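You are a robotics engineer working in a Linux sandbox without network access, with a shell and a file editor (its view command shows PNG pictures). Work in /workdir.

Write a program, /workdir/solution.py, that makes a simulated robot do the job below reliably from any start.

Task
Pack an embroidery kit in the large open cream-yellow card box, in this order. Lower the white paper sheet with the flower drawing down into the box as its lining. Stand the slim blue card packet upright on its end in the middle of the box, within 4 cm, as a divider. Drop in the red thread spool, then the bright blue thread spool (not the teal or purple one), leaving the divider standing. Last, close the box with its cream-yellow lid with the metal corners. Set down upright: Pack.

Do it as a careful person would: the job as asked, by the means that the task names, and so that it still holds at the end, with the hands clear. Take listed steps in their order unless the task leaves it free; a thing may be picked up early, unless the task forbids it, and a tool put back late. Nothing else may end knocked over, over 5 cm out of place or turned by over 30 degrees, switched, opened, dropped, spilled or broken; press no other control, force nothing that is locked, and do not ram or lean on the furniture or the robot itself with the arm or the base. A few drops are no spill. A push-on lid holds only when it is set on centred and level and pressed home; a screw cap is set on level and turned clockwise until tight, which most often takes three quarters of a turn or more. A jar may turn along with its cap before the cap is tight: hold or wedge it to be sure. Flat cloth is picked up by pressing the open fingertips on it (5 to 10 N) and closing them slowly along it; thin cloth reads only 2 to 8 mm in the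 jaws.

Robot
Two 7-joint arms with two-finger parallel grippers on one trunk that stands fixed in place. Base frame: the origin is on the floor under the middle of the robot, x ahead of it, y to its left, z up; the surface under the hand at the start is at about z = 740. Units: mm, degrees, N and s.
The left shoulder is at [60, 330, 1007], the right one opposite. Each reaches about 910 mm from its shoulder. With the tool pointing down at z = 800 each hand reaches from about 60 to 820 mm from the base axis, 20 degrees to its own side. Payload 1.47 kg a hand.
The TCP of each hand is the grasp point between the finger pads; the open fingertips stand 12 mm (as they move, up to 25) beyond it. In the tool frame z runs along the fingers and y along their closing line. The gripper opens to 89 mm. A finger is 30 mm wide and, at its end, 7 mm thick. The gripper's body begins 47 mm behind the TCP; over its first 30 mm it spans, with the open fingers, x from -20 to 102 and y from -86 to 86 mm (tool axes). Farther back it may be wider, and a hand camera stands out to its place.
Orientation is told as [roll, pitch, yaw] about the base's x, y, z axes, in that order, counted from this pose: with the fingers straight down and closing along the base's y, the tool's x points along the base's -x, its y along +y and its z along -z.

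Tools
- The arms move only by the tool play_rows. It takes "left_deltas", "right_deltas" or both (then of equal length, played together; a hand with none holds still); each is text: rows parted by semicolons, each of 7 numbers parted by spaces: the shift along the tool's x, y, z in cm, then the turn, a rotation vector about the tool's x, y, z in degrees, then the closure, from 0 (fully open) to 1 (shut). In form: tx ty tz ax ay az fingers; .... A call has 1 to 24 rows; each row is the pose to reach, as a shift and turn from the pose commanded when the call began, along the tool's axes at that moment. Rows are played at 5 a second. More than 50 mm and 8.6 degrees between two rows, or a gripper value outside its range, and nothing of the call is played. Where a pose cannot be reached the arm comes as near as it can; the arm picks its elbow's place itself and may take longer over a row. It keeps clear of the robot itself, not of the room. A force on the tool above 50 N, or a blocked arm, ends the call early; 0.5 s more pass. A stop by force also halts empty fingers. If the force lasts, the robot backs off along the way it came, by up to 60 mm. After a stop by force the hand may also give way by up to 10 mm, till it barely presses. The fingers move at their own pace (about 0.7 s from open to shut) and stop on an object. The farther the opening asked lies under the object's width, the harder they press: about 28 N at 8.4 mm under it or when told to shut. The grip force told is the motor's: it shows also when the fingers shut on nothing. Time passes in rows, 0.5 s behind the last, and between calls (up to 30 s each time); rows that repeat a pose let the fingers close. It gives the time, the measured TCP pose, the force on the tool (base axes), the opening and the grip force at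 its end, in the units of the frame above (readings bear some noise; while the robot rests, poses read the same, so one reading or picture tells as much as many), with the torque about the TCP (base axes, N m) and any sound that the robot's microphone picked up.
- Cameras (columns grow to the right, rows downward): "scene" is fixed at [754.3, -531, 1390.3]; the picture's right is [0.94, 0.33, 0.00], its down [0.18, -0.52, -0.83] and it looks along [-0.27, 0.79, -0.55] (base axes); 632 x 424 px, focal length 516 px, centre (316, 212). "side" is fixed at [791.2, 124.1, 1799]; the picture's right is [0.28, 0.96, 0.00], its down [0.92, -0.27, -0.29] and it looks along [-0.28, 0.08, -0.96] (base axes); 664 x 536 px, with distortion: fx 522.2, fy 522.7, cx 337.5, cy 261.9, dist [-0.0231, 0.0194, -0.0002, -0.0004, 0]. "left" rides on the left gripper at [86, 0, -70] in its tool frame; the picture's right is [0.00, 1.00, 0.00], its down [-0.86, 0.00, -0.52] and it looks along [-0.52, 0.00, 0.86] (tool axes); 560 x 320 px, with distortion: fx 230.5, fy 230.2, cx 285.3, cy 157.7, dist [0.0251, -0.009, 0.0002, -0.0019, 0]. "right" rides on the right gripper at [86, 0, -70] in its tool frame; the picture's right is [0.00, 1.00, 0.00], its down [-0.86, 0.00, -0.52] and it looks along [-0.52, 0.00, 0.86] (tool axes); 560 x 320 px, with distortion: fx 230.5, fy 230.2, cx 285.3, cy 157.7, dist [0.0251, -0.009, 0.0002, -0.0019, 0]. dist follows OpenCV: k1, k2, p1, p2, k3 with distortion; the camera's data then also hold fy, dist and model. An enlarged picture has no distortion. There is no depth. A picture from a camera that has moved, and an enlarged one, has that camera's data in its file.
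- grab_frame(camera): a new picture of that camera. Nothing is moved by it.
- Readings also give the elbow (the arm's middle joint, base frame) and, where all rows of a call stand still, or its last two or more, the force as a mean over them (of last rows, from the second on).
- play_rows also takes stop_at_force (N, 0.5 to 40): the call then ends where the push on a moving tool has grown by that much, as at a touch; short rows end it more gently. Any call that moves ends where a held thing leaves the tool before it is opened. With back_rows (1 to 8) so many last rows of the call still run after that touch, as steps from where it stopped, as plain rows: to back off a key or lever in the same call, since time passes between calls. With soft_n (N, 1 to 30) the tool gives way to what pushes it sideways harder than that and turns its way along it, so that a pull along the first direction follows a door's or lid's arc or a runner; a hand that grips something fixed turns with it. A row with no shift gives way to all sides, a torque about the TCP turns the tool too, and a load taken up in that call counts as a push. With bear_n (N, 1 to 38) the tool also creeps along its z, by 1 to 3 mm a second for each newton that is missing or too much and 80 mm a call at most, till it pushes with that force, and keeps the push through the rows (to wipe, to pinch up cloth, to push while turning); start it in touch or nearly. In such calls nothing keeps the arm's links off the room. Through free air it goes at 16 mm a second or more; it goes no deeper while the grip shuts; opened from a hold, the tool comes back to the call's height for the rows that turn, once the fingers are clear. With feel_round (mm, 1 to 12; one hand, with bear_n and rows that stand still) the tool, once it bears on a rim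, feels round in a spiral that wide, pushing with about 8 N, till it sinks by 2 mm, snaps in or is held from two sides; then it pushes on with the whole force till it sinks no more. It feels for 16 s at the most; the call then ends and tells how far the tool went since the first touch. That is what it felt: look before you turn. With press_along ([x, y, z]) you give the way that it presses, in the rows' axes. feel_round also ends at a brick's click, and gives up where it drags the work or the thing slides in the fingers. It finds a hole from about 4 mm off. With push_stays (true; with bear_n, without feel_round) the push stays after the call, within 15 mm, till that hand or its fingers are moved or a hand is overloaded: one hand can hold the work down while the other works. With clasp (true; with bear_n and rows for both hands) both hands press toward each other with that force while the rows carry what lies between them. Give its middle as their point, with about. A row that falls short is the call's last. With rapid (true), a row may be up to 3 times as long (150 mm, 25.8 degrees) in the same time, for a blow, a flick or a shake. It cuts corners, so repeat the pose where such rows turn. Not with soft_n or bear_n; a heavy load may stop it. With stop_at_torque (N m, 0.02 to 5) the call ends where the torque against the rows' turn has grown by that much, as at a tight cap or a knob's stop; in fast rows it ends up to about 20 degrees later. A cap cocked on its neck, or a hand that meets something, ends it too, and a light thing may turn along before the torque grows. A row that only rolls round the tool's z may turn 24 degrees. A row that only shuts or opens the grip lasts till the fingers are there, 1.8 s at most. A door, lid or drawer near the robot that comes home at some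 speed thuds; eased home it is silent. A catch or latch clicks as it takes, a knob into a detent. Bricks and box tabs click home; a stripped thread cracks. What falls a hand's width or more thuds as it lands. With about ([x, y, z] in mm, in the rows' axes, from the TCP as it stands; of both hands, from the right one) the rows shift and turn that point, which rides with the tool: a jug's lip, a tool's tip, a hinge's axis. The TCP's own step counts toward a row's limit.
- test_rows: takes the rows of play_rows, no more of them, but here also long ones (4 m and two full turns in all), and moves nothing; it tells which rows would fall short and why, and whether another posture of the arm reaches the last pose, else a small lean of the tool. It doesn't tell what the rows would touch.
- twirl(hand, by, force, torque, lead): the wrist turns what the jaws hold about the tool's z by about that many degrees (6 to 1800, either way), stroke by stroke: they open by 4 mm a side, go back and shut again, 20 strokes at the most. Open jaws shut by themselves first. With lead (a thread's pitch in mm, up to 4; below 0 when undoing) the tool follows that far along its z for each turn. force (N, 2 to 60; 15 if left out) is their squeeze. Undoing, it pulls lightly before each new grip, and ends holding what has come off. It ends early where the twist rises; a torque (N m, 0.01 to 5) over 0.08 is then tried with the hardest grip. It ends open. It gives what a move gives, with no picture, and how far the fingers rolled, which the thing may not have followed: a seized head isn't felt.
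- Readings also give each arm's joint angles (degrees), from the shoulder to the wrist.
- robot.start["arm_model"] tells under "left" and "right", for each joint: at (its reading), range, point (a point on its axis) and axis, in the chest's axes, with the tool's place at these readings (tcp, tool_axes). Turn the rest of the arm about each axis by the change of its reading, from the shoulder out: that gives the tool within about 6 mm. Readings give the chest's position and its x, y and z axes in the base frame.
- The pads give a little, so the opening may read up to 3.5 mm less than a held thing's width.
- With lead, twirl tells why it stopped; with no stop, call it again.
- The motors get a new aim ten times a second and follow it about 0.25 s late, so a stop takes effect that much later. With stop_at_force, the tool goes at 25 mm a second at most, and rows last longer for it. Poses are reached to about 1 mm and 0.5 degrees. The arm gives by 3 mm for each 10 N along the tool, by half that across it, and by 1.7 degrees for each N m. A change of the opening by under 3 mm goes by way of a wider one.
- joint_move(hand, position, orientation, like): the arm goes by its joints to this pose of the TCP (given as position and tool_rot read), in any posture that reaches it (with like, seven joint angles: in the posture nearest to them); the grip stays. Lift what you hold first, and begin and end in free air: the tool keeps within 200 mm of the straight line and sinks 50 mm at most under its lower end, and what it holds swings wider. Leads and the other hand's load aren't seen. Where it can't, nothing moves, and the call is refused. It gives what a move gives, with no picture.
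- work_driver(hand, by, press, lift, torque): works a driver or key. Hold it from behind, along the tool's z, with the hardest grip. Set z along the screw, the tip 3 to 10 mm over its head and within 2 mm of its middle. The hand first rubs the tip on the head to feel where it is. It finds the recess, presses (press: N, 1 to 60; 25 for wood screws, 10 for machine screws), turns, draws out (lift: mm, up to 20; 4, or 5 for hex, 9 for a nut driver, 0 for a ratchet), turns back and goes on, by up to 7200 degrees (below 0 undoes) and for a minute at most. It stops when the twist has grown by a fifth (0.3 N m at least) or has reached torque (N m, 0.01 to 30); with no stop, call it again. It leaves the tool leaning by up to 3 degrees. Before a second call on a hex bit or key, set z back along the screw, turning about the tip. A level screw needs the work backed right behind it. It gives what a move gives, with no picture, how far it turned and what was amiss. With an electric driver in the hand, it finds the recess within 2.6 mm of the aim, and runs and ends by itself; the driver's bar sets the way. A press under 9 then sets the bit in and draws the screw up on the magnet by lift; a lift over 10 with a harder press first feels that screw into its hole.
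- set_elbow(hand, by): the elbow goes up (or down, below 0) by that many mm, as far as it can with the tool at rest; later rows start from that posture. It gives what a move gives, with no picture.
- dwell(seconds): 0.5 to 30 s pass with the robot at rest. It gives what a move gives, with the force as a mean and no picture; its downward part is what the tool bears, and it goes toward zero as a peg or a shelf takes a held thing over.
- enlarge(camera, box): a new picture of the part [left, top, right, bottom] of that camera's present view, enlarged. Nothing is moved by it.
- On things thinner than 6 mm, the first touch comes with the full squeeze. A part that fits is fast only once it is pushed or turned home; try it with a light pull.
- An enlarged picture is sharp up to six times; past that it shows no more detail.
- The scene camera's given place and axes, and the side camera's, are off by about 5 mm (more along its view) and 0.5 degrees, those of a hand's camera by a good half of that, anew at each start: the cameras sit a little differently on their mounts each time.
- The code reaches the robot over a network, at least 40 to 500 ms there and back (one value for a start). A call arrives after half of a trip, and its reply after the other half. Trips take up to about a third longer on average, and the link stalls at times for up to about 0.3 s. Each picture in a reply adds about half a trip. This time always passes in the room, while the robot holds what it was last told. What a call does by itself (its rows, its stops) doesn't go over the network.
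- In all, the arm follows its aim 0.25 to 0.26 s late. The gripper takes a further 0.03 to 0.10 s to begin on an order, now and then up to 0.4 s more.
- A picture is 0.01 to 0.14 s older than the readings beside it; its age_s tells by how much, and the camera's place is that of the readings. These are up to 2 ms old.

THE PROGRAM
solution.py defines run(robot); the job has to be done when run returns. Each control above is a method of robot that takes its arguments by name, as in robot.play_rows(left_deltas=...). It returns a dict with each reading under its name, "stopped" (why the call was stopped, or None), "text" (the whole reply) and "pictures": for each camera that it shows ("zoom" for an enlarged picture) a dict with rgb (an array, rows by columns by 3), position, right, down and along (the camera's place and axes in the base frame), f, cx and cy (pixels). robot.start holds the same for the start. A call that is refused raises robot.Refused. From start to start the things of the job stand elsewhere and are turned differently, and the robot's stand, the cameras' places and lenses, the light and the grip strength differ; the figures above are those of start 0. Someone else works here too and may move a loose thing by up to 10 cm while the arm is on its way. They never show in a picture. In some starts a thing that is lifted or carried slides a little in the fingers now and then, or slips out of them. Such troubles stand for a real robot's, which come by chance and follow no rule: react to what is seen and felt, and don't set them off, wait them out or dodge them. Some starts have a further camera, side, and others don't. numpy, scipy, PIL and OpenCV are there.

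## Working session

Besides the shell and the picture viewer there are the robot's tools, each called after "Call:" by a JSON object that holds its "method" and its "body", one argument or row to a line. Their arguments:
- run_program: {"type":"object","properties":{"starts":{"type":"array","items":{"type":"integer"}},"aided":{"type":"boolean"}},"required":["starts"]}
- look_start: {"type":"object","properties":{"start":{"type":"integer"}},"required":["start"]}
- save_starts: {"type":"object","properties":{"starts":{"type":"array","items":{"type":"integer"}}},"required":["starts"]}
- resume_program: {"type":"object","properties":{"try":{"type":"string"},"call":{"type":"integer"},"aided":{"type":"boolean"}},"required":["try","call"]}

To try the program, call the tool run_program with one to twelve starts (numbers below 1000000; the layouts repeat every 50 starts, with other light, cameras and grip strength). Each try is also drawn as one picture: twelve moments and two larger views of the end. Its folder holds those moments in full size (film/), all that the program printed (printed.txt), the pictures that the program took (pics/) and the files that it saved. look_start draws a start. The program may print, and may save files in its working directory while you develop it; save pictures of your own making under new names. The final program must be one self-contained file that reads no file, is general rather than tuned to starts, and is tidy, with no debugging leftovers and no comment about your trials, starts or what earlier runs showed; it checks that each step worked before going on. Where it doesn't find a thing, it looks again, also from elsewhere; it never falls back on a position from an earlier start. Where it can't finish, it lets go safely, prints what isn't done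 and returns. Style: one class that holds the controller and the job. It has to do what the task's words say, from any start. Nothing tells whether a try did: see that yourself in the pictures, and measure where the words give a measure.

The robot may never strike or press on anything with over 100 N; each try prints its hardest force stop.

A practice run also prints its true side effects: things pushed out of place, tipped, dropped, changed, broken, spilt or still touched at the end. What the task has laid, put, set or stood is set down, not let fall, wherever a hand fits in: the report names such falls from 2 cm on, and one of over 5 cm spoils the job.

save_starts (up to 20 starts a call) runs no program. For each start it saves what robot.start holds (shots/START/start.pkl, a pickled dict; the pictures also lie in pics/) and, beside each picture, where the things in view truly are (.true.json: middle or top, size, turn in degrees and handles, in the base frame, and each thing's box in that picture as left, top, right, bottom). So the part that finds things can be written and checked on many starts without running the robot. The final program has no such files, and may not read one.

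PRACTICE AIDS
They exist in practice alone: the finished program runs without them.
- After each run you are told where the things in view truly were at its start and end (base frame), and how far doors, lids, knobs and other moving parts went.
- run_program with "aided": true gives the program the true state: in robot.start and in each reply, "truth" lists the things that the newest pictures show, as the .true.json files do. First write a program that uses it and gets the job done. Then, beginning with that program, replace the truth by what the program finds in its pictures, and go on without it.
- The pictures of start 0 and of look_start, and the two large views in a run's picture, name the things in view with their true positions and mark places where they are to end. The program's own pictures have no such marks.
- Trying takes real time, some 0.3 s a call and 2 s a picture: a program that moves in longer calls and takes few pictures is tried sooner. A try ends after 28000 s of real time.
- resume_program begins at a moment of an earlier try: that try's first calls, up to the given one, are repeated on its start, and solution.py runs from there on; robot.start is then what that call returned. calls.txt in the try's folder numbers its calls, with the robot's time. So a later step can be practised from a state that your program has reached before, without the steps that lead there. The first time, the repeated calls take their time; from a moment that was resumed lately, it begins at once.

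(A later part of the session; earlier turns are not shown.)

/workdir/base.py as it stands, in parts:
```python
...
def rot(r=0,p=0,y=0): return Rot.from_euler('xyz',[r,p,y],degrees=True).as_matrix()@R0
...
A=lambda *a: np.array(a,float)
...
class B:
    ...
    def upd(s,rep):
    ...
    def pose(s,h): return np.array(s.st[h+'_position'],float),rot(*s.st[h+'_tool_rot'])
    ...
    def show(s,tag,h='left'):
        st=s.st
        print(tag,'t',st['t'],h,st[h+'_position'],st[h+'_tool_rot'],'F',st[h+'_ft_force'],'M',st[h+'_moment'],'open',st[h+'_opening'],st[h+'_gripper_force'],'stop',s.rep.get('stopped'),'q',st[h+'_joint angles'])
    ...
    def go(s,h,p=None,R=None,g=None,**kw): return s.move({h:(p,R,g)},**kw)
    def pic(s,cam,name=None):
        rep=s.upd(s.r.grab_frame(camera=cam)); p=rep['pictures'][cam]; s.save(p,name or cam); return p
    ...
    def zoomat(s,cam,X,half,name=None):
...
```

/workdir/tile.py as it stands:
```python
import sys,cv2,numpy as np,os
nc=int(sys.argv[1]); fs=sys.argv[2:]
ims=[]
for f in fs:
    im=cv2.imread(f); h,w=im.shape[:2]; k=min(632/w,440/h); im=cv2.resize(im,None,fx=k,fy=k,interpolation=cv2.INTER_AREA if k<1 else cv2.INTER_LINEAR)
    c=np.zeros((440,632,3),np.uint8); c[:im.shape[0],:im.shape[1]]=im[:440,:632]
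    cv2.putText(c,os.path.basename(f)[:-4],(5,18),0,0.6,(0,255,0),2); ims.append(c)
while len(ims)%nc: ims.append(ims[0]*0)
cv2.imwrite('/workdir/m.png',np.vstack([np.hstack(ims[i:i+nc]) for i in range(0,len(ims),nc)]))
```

View /workdir/m.png

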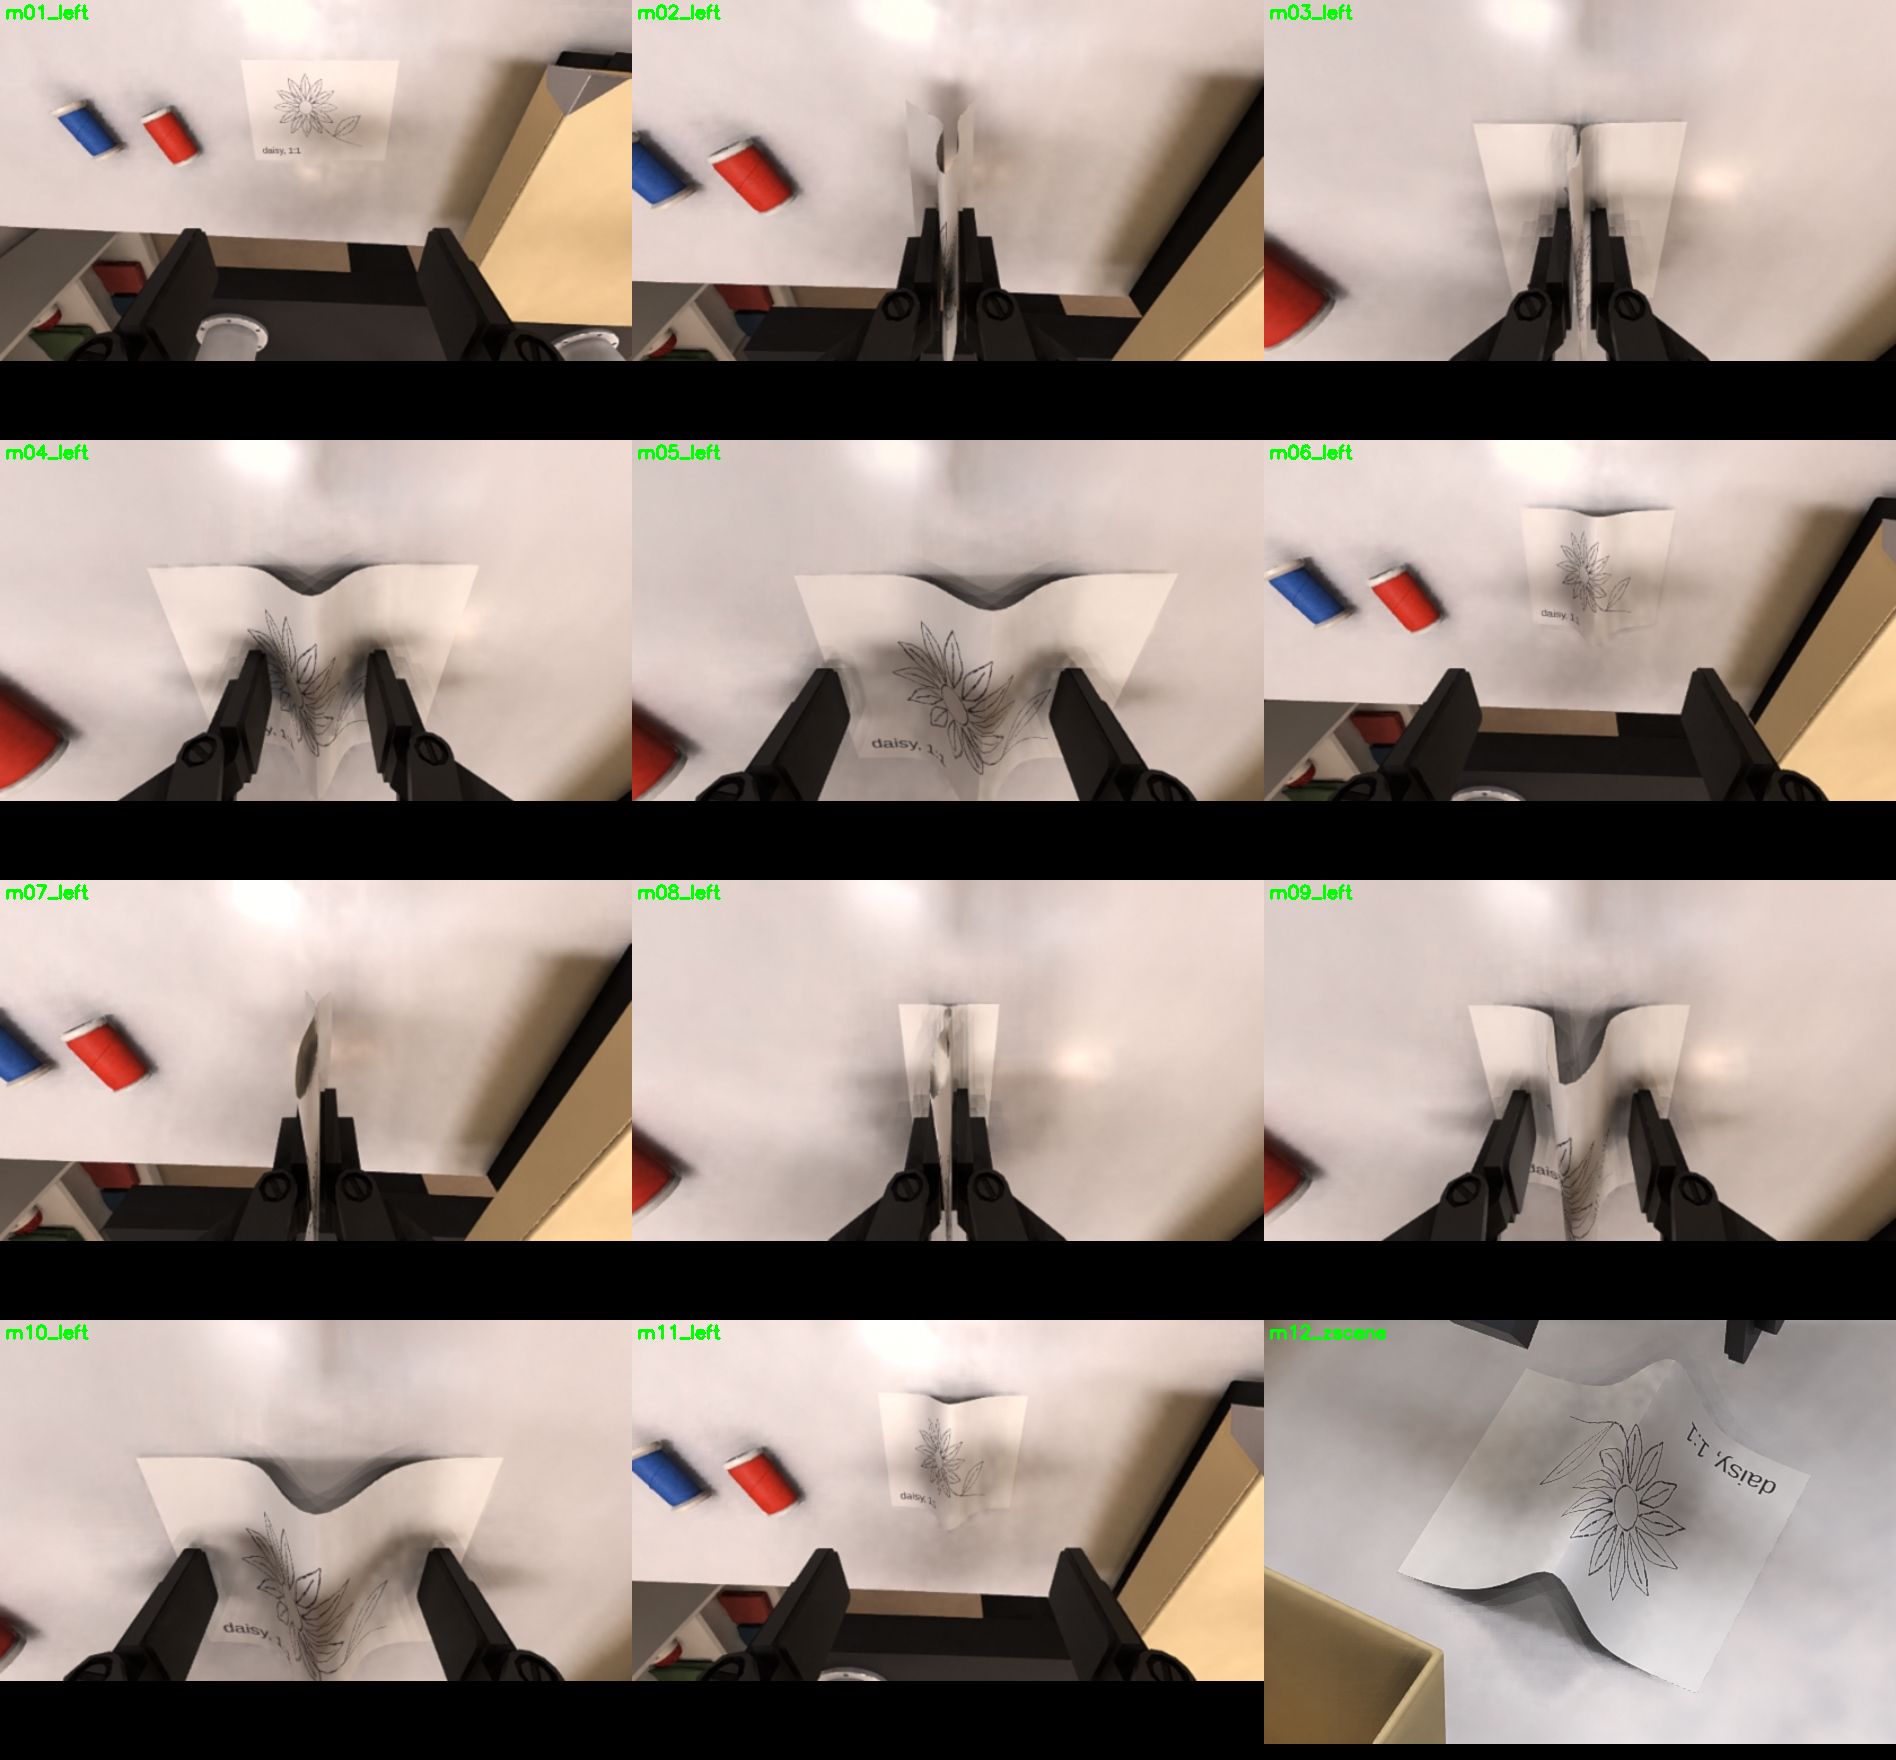

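```bash
cd /workdir; sed -i 's/fs=sys.argv\[2:\]/fs=[f for f in sys.argv[2:] if f.endswith(".png")]/' tile.py; cd runs/006_start2; python3 ../../tile.py 3 m02* m05* m06* m07* m09* m10* m12* m17* m18*
```

```text
(no output)
```

View /workdir/m.png

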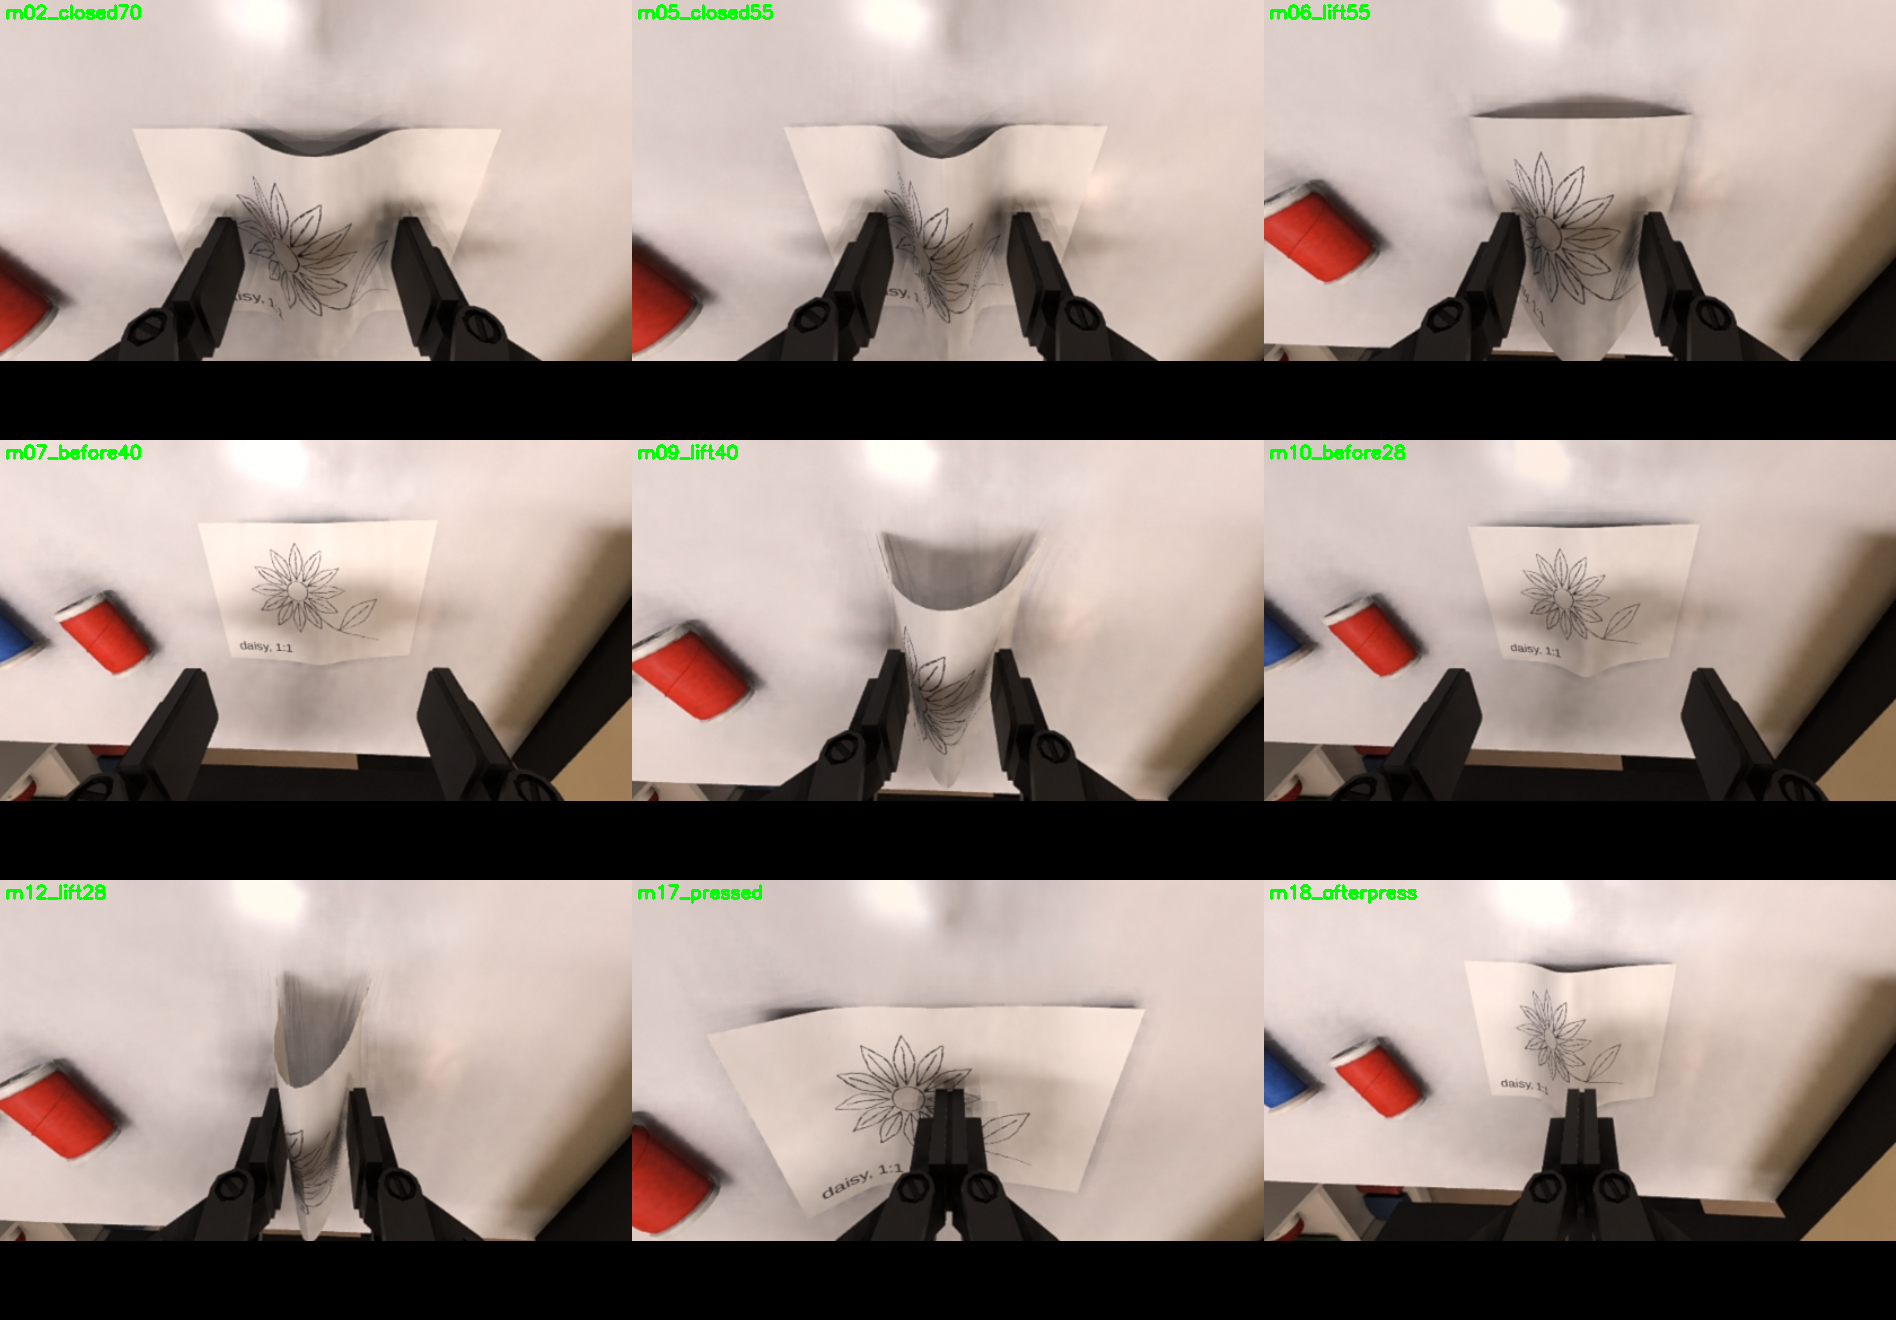

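```bash
cd /workdir; cat > exp5.py <<'E'
def run(robot):
    b=B(robot); h='left'
    sh=np.array(b.truth['pattern sheet']['centre'])
    def state(tag):
        b.pic('left',tag); t=b.truth['pattern sheet']; c=np.array(t['corners']); print(tag,t['centre'],'len',np.round([np.linalg.norm(c[0]-c[1]),np.linalg.norm(c[2]-c[3])]),'top',t['top_z'],'open',b.st['left_opening'],'cz',c[:,2],b.st['left_position']); 
        return np.r_[c.mean(0)[:2],740]
    b.go(h,sh+A(0,0,100),rot(0,0,184)); b.show('above')
    for gap1,gap2 in ((63,40),(60,36)):
        b.go(h,sh+A(0,0,20),g=0.0); 
        b.go(h,sh+A(0,0,0),stop_at_force=3,step=3)
        b.go(h,None,None,0.0,n=2,bear_n=5)
        b.go(h,None,None,1-gap1/89,n=5,hold=1,bear_n=5)
        state('closed')
        p,R=b.pose(h)
        rows=[(p+A(0,0,dz),R,1-g/89) for dz,g in ((4,gap1),(8,gap1-3),(13,gap1-7),(19,gap1-12),(26,gap1-17),(34,gap2+2),(45,gap2),(60,gap2),(80,gap2))]
        b.upd(robot.play_rows(left_deltas=b.rows(h,rows))); b.grip[h]=1-gap2/89
        state('lift')
        b.go(h,p+A(0,0,200),step=20); state('high')
        b.go(h,p+A(0,60,200),rot(0,0,100),step=20); b.go(h,p+A(0,0,200),rot(0,0,184),step=20); state('swung')
        b.go(h,p+A(0,0,45),step=20); state('low')
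        b.go(h,p+A(0,0,10),None,0.0,n=8); state('open')
        b.go(h,sh+A(0,0,100)); sh=state('after')
    cam=robot.start['pictures']['scene']
    P=cam['position']+cam['along']*800-cam['right']*0+cam['down']*-30
    print(P)
    for g in (0,0.5,1):
      for k,yv in enumerate((cam['along'],cam['right'])):
        z=cam['down']; R=np.stack([np.cross(yv,z),yv,z],1)
        b.go(h,P,R,g); b.go(h,P,R,g); b.show('pose')
        b.zoomat('scene',P-z*90,160,'hand%d'%k)
E
cat base.py exp5.py > solution.py
```

```text
(no output)
```

Call:
{"method": "run_program", "body": {
  "starts": [2],
  "aided": true
}}

```text
start 2: the program ran to its end; ended at 98 s after 56 calls; force stops 0; side effects: none; picture: runs/007_start2/film.png
truly, at the start (base frame, mm): pattern sheet middle [480.0, 200.0, 740.0]; cream storage box middle [741.0, 58.0, 802.0], turned -1.0 degrees; bead pack middle [493.0, 566.0, 795.0], turned 110.0 degrees; cream storage box top [741.0, 58.0, 744.0], turned -1.0 degrees; thread spool middle [450.0, 350.0, 755.0], turned -105.0 degrees; thread spool middle [450.0, 430.0, 755.0], turned -105.0 degrees; cream storage box lid middle [430.0, -100.0, 835.0], turned 0.0 degrees; archive box lid middle [430.0, -100.0, 806.0], turned 0.0 degrees; archive box middle [430.0, -100.0, 778.0], turned 0.0 degrees
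truly, at the end (base frame, mm): pattern sheet middle [412.0, 189.0, 745.0]; cream storage box middle [741.0, 58.0, 802.0], turned -1.0 degrees; bead pack middle [493.0, 566.0, 795.0], turned 110.0 degrees; cream storage box top [741.0, 58.0, 744.0], turned -1.0 degrees; thread spool middle [450.0, 350.0, 755.0], turned -105.0 degrees; thread spool middle [450.0, 430.0, 755.0], turned -105.0 degrees; cream storage box lid middle [430.0, -100.0, 835.0], turned 0.0 degrees; archive box lid middle [430.0, -100.0, 806.0], turned 0.0 degrees; archive box middle [430.0, -100.0, 778.0], turned 0.0 degrees; embroidery hoop middle [823.0, 402.0, 744.0], turned 40.0 degrees
, 204.0, 743.0] len [147. 146.] top 750.0 open 40.1 cz [740. 740. 743. 740.] [480.2, 199.5, 837.6]
high [473.0, 204.0, 743.0] len [147. 146.] top 750.0 open 40.1 cz [740. 740. 743. 740.] [482.3, 200.2, 963.3]
swung [473.0, 204.0, 743.0] len [147. 146.] top 750.0 open 40.1 cz [740. 740. 743. 740.] [483.4, 200.8, 961.3]
low [473.0, 204.0, 743.0] len [147. 146.] top 750.0 open 40.1 cz [740. 740. 743. 740.] [482.3, 198.9, 805.3]
open [473.0, 204.0, 743.0] len [147. 146.] top 750.0 open 88.7 cz [740. 740. 743. 740.] [482.5, 201.9, 772.3]
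after [473.0, 204.0, 743.0] len [147. 146.] top 750.0 open 88.7 cz [740. 740. 743. 740.] [479.1, 199.4, 840.8]
closed [475.0, 202.0, 749.0] len [123. 118.] top 777.0 open 60.4 cz [740. 740. 754. 740.] [474.1, 204.3, 761.9]
lift [412.0, 189.0, 745.0] len [147. 146.] top 754.0 open 33.8 cz [740. 741. 745. 740.] [472.1, 204.1, 839.4]
high [412.0, 189.0, 745.0] len [148. 145.] top 756.0 open 35.8 cz [740. 740. 748. 740.] [473.7, 204.8, 840.9]
swung [412.0, 189.0, 745.0] len [148. 145.] top 756.0 open 35.8 cz [740. 740. 748. 740.] [473.2, 204.0, 962.2]
low [412.0, 189.0, 745.0] len [148. 145.] top 756.0 open 35.8 cz [740. 740. 748. 740.] [475.0, 203.1, 807.4]
open [412.0, 189.0, 745.0] len [148. 145.] top 756.0 open 88.8 cz [740. 740. 748. 740.] [473.6, 204.6, 771.0]
after [412.0, 189.0, 745.0] len [148. 145.] top 756.0 open 88.8 cz [740. 740. 748. 740.] [472.5, 205.8, 841.0]
[ 586.544  201.171 1061.18 ]
pose t 71.5 left [586.7, 201.5, 1061.6] [-48.0, 0.2, 118.7] F [0.7, -0.5, 0.7] M [0.0, -0.02, -0.01] open 88.8 0.0 stop None q [-33.9, -12.5, 54.2, 124.0, -43.3, 38.6, -9.9]
pose t 76.6 left [586.7, 200.9, 1060.5] [-0.4, -48.2, 29.3] F [-0.7, 0.4, -0.6] M [0.0, 0.03, -0.01] open 88.8 0.0 stop None q [-22.3, -9.5, 44.2, 123.5, -48.4, 41.3, -96.2]
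pose t 81.7 left [586.1, 201.0, 1061.0] [-47.9, 0.3, 118.6] F [0.0, -0.5, -0.4] M [-0.01, -0.02, -0.05] open 44.3 0.0 stop None q [-32.7, -12.3, 53.2, 124.1, -43.7, 38.7, -9.6]
pose t 86.9 left [586.2, 201.6, 1061.7] [0.0, -48.3, 29.2] F [0.8, -0.8, -0.4] M [-0.03, 0.0, -0.02] open 44.3 0.1 stop None q [-21.7, -9.4, 43.8, 123.2, -48.5, 41.9, -96.2]
pose t 92.0 left [586.4, 201.6, 1060.7] [-48.0, -0.2, 118.7] F [-1.4, 0.2, 1.1] M [-0.01, 0.02, 0.02] open 0.1 22.3 stop None q [-32.5, -11.9, 53.2, 123.9, -44.2, 39.3, -9.5]
pose t 97.0 left [587.0, 202.1, 1060.9] [-0.3, -48.1, 29.0] F [-0.7, 0.4, -0.9] M [-0.01, 0.0, 0.03] open 0.1 22.1 stop None q [-21.5, -9.5, 43.2, 123.6, -48.4, 41.1, -96.6]
```

```bash
cd /workdir; cut -c1-170 runs/007_start2/printed.txt | head -4; cat runs/007_start2/calls.txt | head -12; cd runs/007_start2; python3 ../../tile.py 3 m01* m02* m07* m08* *hand*
```

```text
above t 6.5 left [479.7, 199.9, 840.1] [0.0, -0.1, -175.9] F [-0.1, -0.4, -0.4] M [-0.01, -0.01, 0.0] open 88.7 0.0 stop None q [-22.6, 7.1, 39.9, 133.3, -6.7, 41.5, 26.3
closed [483.0, 196.0, 747.0] len [131. 115.] top 774.0 open 61.8 cz [740. 740. 741. 740.] [482.1, 200.2, 761.6]
lift [473.0, 204.0, 743.0] len [147. 146.] top 750.0 open 40.1 cz [740. 740. 743. 740.] [480.2, 199.5, 837.6]
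high [473.0, 204.0, 743.0] len [147. 146.] top 750.0 open 40.1 cz [740. 740. 743. 740.] [482.3, 200.2, 963.3]
1 4.8 s play_rows
2 6.5 s play_rows
3 8.0 s play_rows
4 9.8 s play_rows
5 11.1 s play_rows
6 13.4 s play_rows
7 13.8 s grab_frame
8 17.3 s play_rows
9 17.7 s grab_frame
10 20.2 s play_rows
11 20.7 s grab_frame
12 24.2 s play_rows
```

View /workdir/m.png

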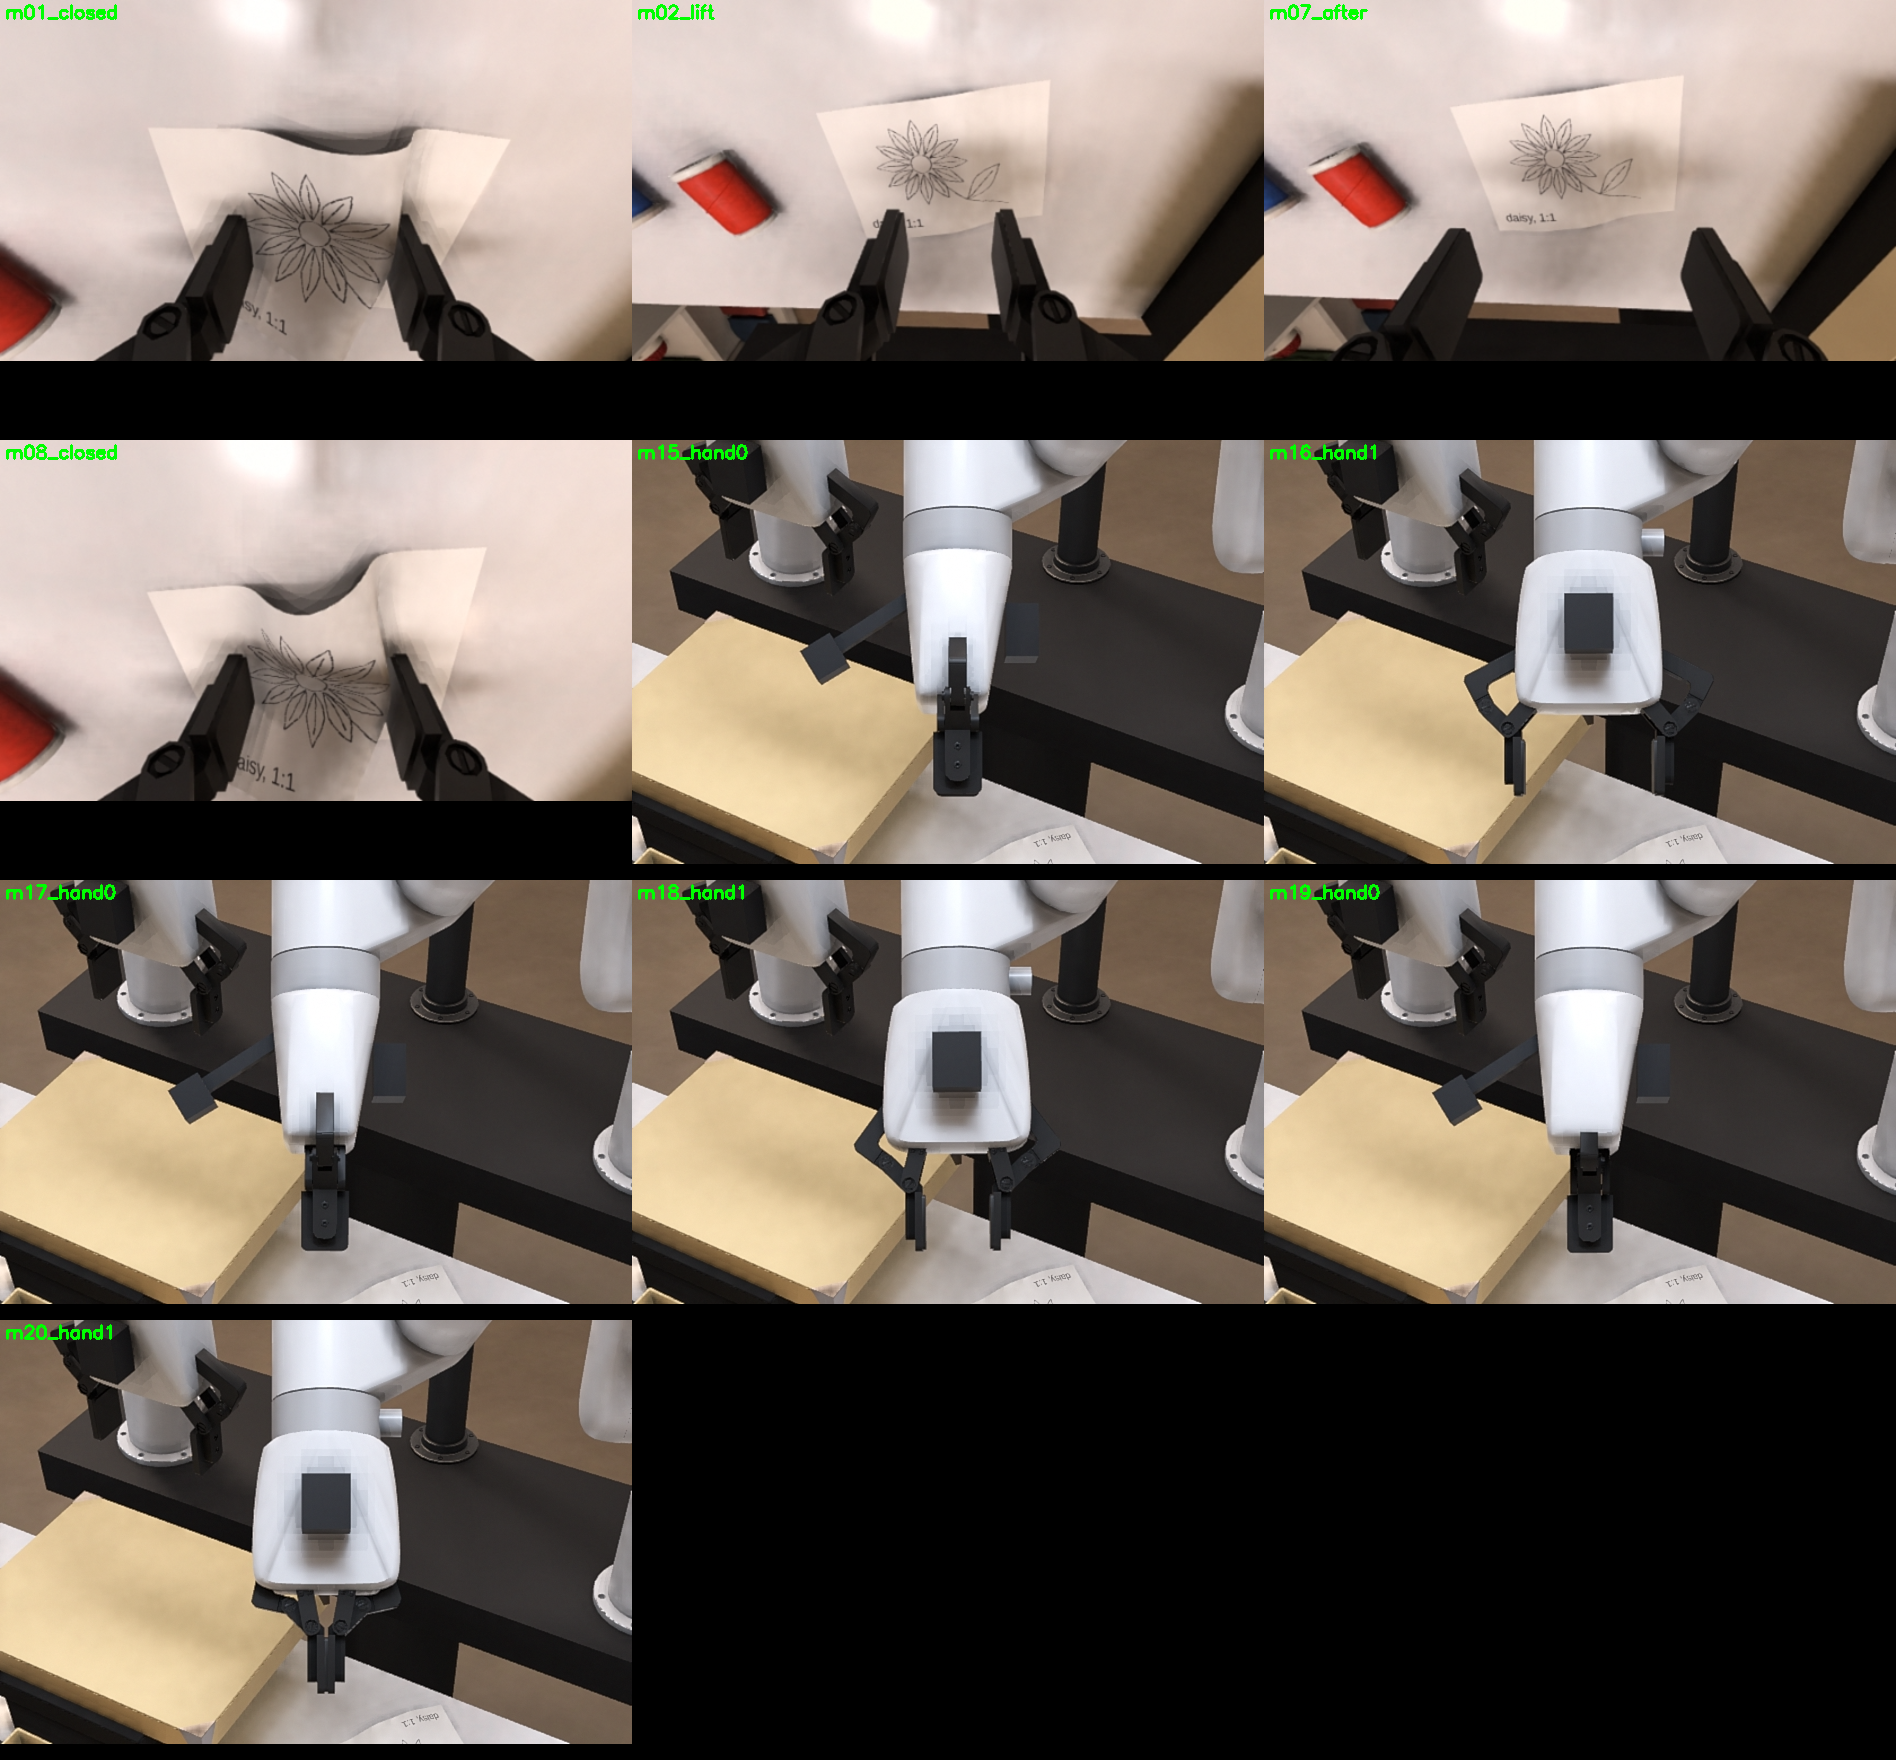

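```bash
cd /workdir; cat > startid.py <<'E'
def start_id(robot):
    import glob
    for s in range(40):
        d=pickle.load(open('/workdir/shots/%d/start.pkl'%s,'rb'))
        if np.abs(np.array(d['left_position'])-robot.start['left_position']).max()<1: return s
E
cat > exp6.py <<'E'
def ext(gap): return np.interp(gap,[0,20,36,45,54,62,70,80,89],[25,25,24.4,23.5,22.3,20.8,18.8,15.8,12.2])
def run(robot):
    b=B(robot); h='left'; sid=start_id(robot)
    yaw,gap1,gap2,F={0:(184,56,34,8),1:(184,50,34,8),2:(94,62,34,8),3:(94,56,34,8),4:(184,56,34,8),5:(184,50,34,8),6:(94,62,34,8),8:(94,56,34,8)}[sid]
    print('start',sid,yaw,gap1,gap2,F)
    sh=np.array(b.truth['pattern sheet']['centre'])
    def state(tag):
        b.pic('left',tag); t=b.truth['pattern sheet']; c=np.array(t['corners']); print(tag,t['centre'],'len',np.round(np.linalg.norm(c-np.roll(c,-1,0),axis=1)),'top',t['top_z'],'open',b.st['left_opening'],'cz',c[:,2],b.st['left_position']); 
        return np.r_[c.mean(0)[:2],740]
    b.go(h,sh+A(0,0,200),rot(0,0,yaw))
    b.go(h,sh+A(0,0,30),rot(0,0,yaw),g=0.0); b.go(h,sh+A(0,0,20),rot(0,0,yaw),hold=1); 
    b.go(h,sh+A(0,0,0),rot(0,0,yaw),stop_at_force=3,step=3)
    b.go(h,None,None,0.0,n=2,bear_n=F)
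    p,R=b.pose(h)
    rows=[(p+A(0,0,ext(g)-ext(89)),R,1-g/89) for g in np.linspace(89,gap1,11)[1:]]
    b.upd(robot.play_rows(left_deltas=b.rows(h,rows),bear_n=F)); b.grip[h]=1-gap1/89; print(b.st['left_mean force'] if 'left_mean force' in b.st else '',b.F(h))
    state('closed')
    p,R=b.pose(h)
    rows=[(p+A(0,0,dz),R,1-(gap1+(gap2-gap1)*k)/89) for dz,k in ((3,0),(6,0),(10,0.1),(14,0.25),(19,0.4),(24,0.55),(30,0.7),(36,0.85),(45,1),(60,1),(80,1))]
    b.upd(robot.play_rows(left_deltas=b.rows(h,rows))); b.grip[h]=1-gap2/89
    state('lift')
    b.go(h,p+A(0,0,200),step=20)
    b.go(h,p+A(0,60,200),rot(0,0,yaw-40),step=20); b.go(h,p+A(0,0,200),rot(0,0,yaw),step=20); state('swung')
    b.go(h,p+A(0,0,40),step=20)
    b.go(h,p+A(0,0,10),None,0.0,n=8)
    b.go(h,sh+A(0,0,100)); sh=state('after')
E
cat base.py startid.py exp6.py > solution.py
```

```text
(no output)
```

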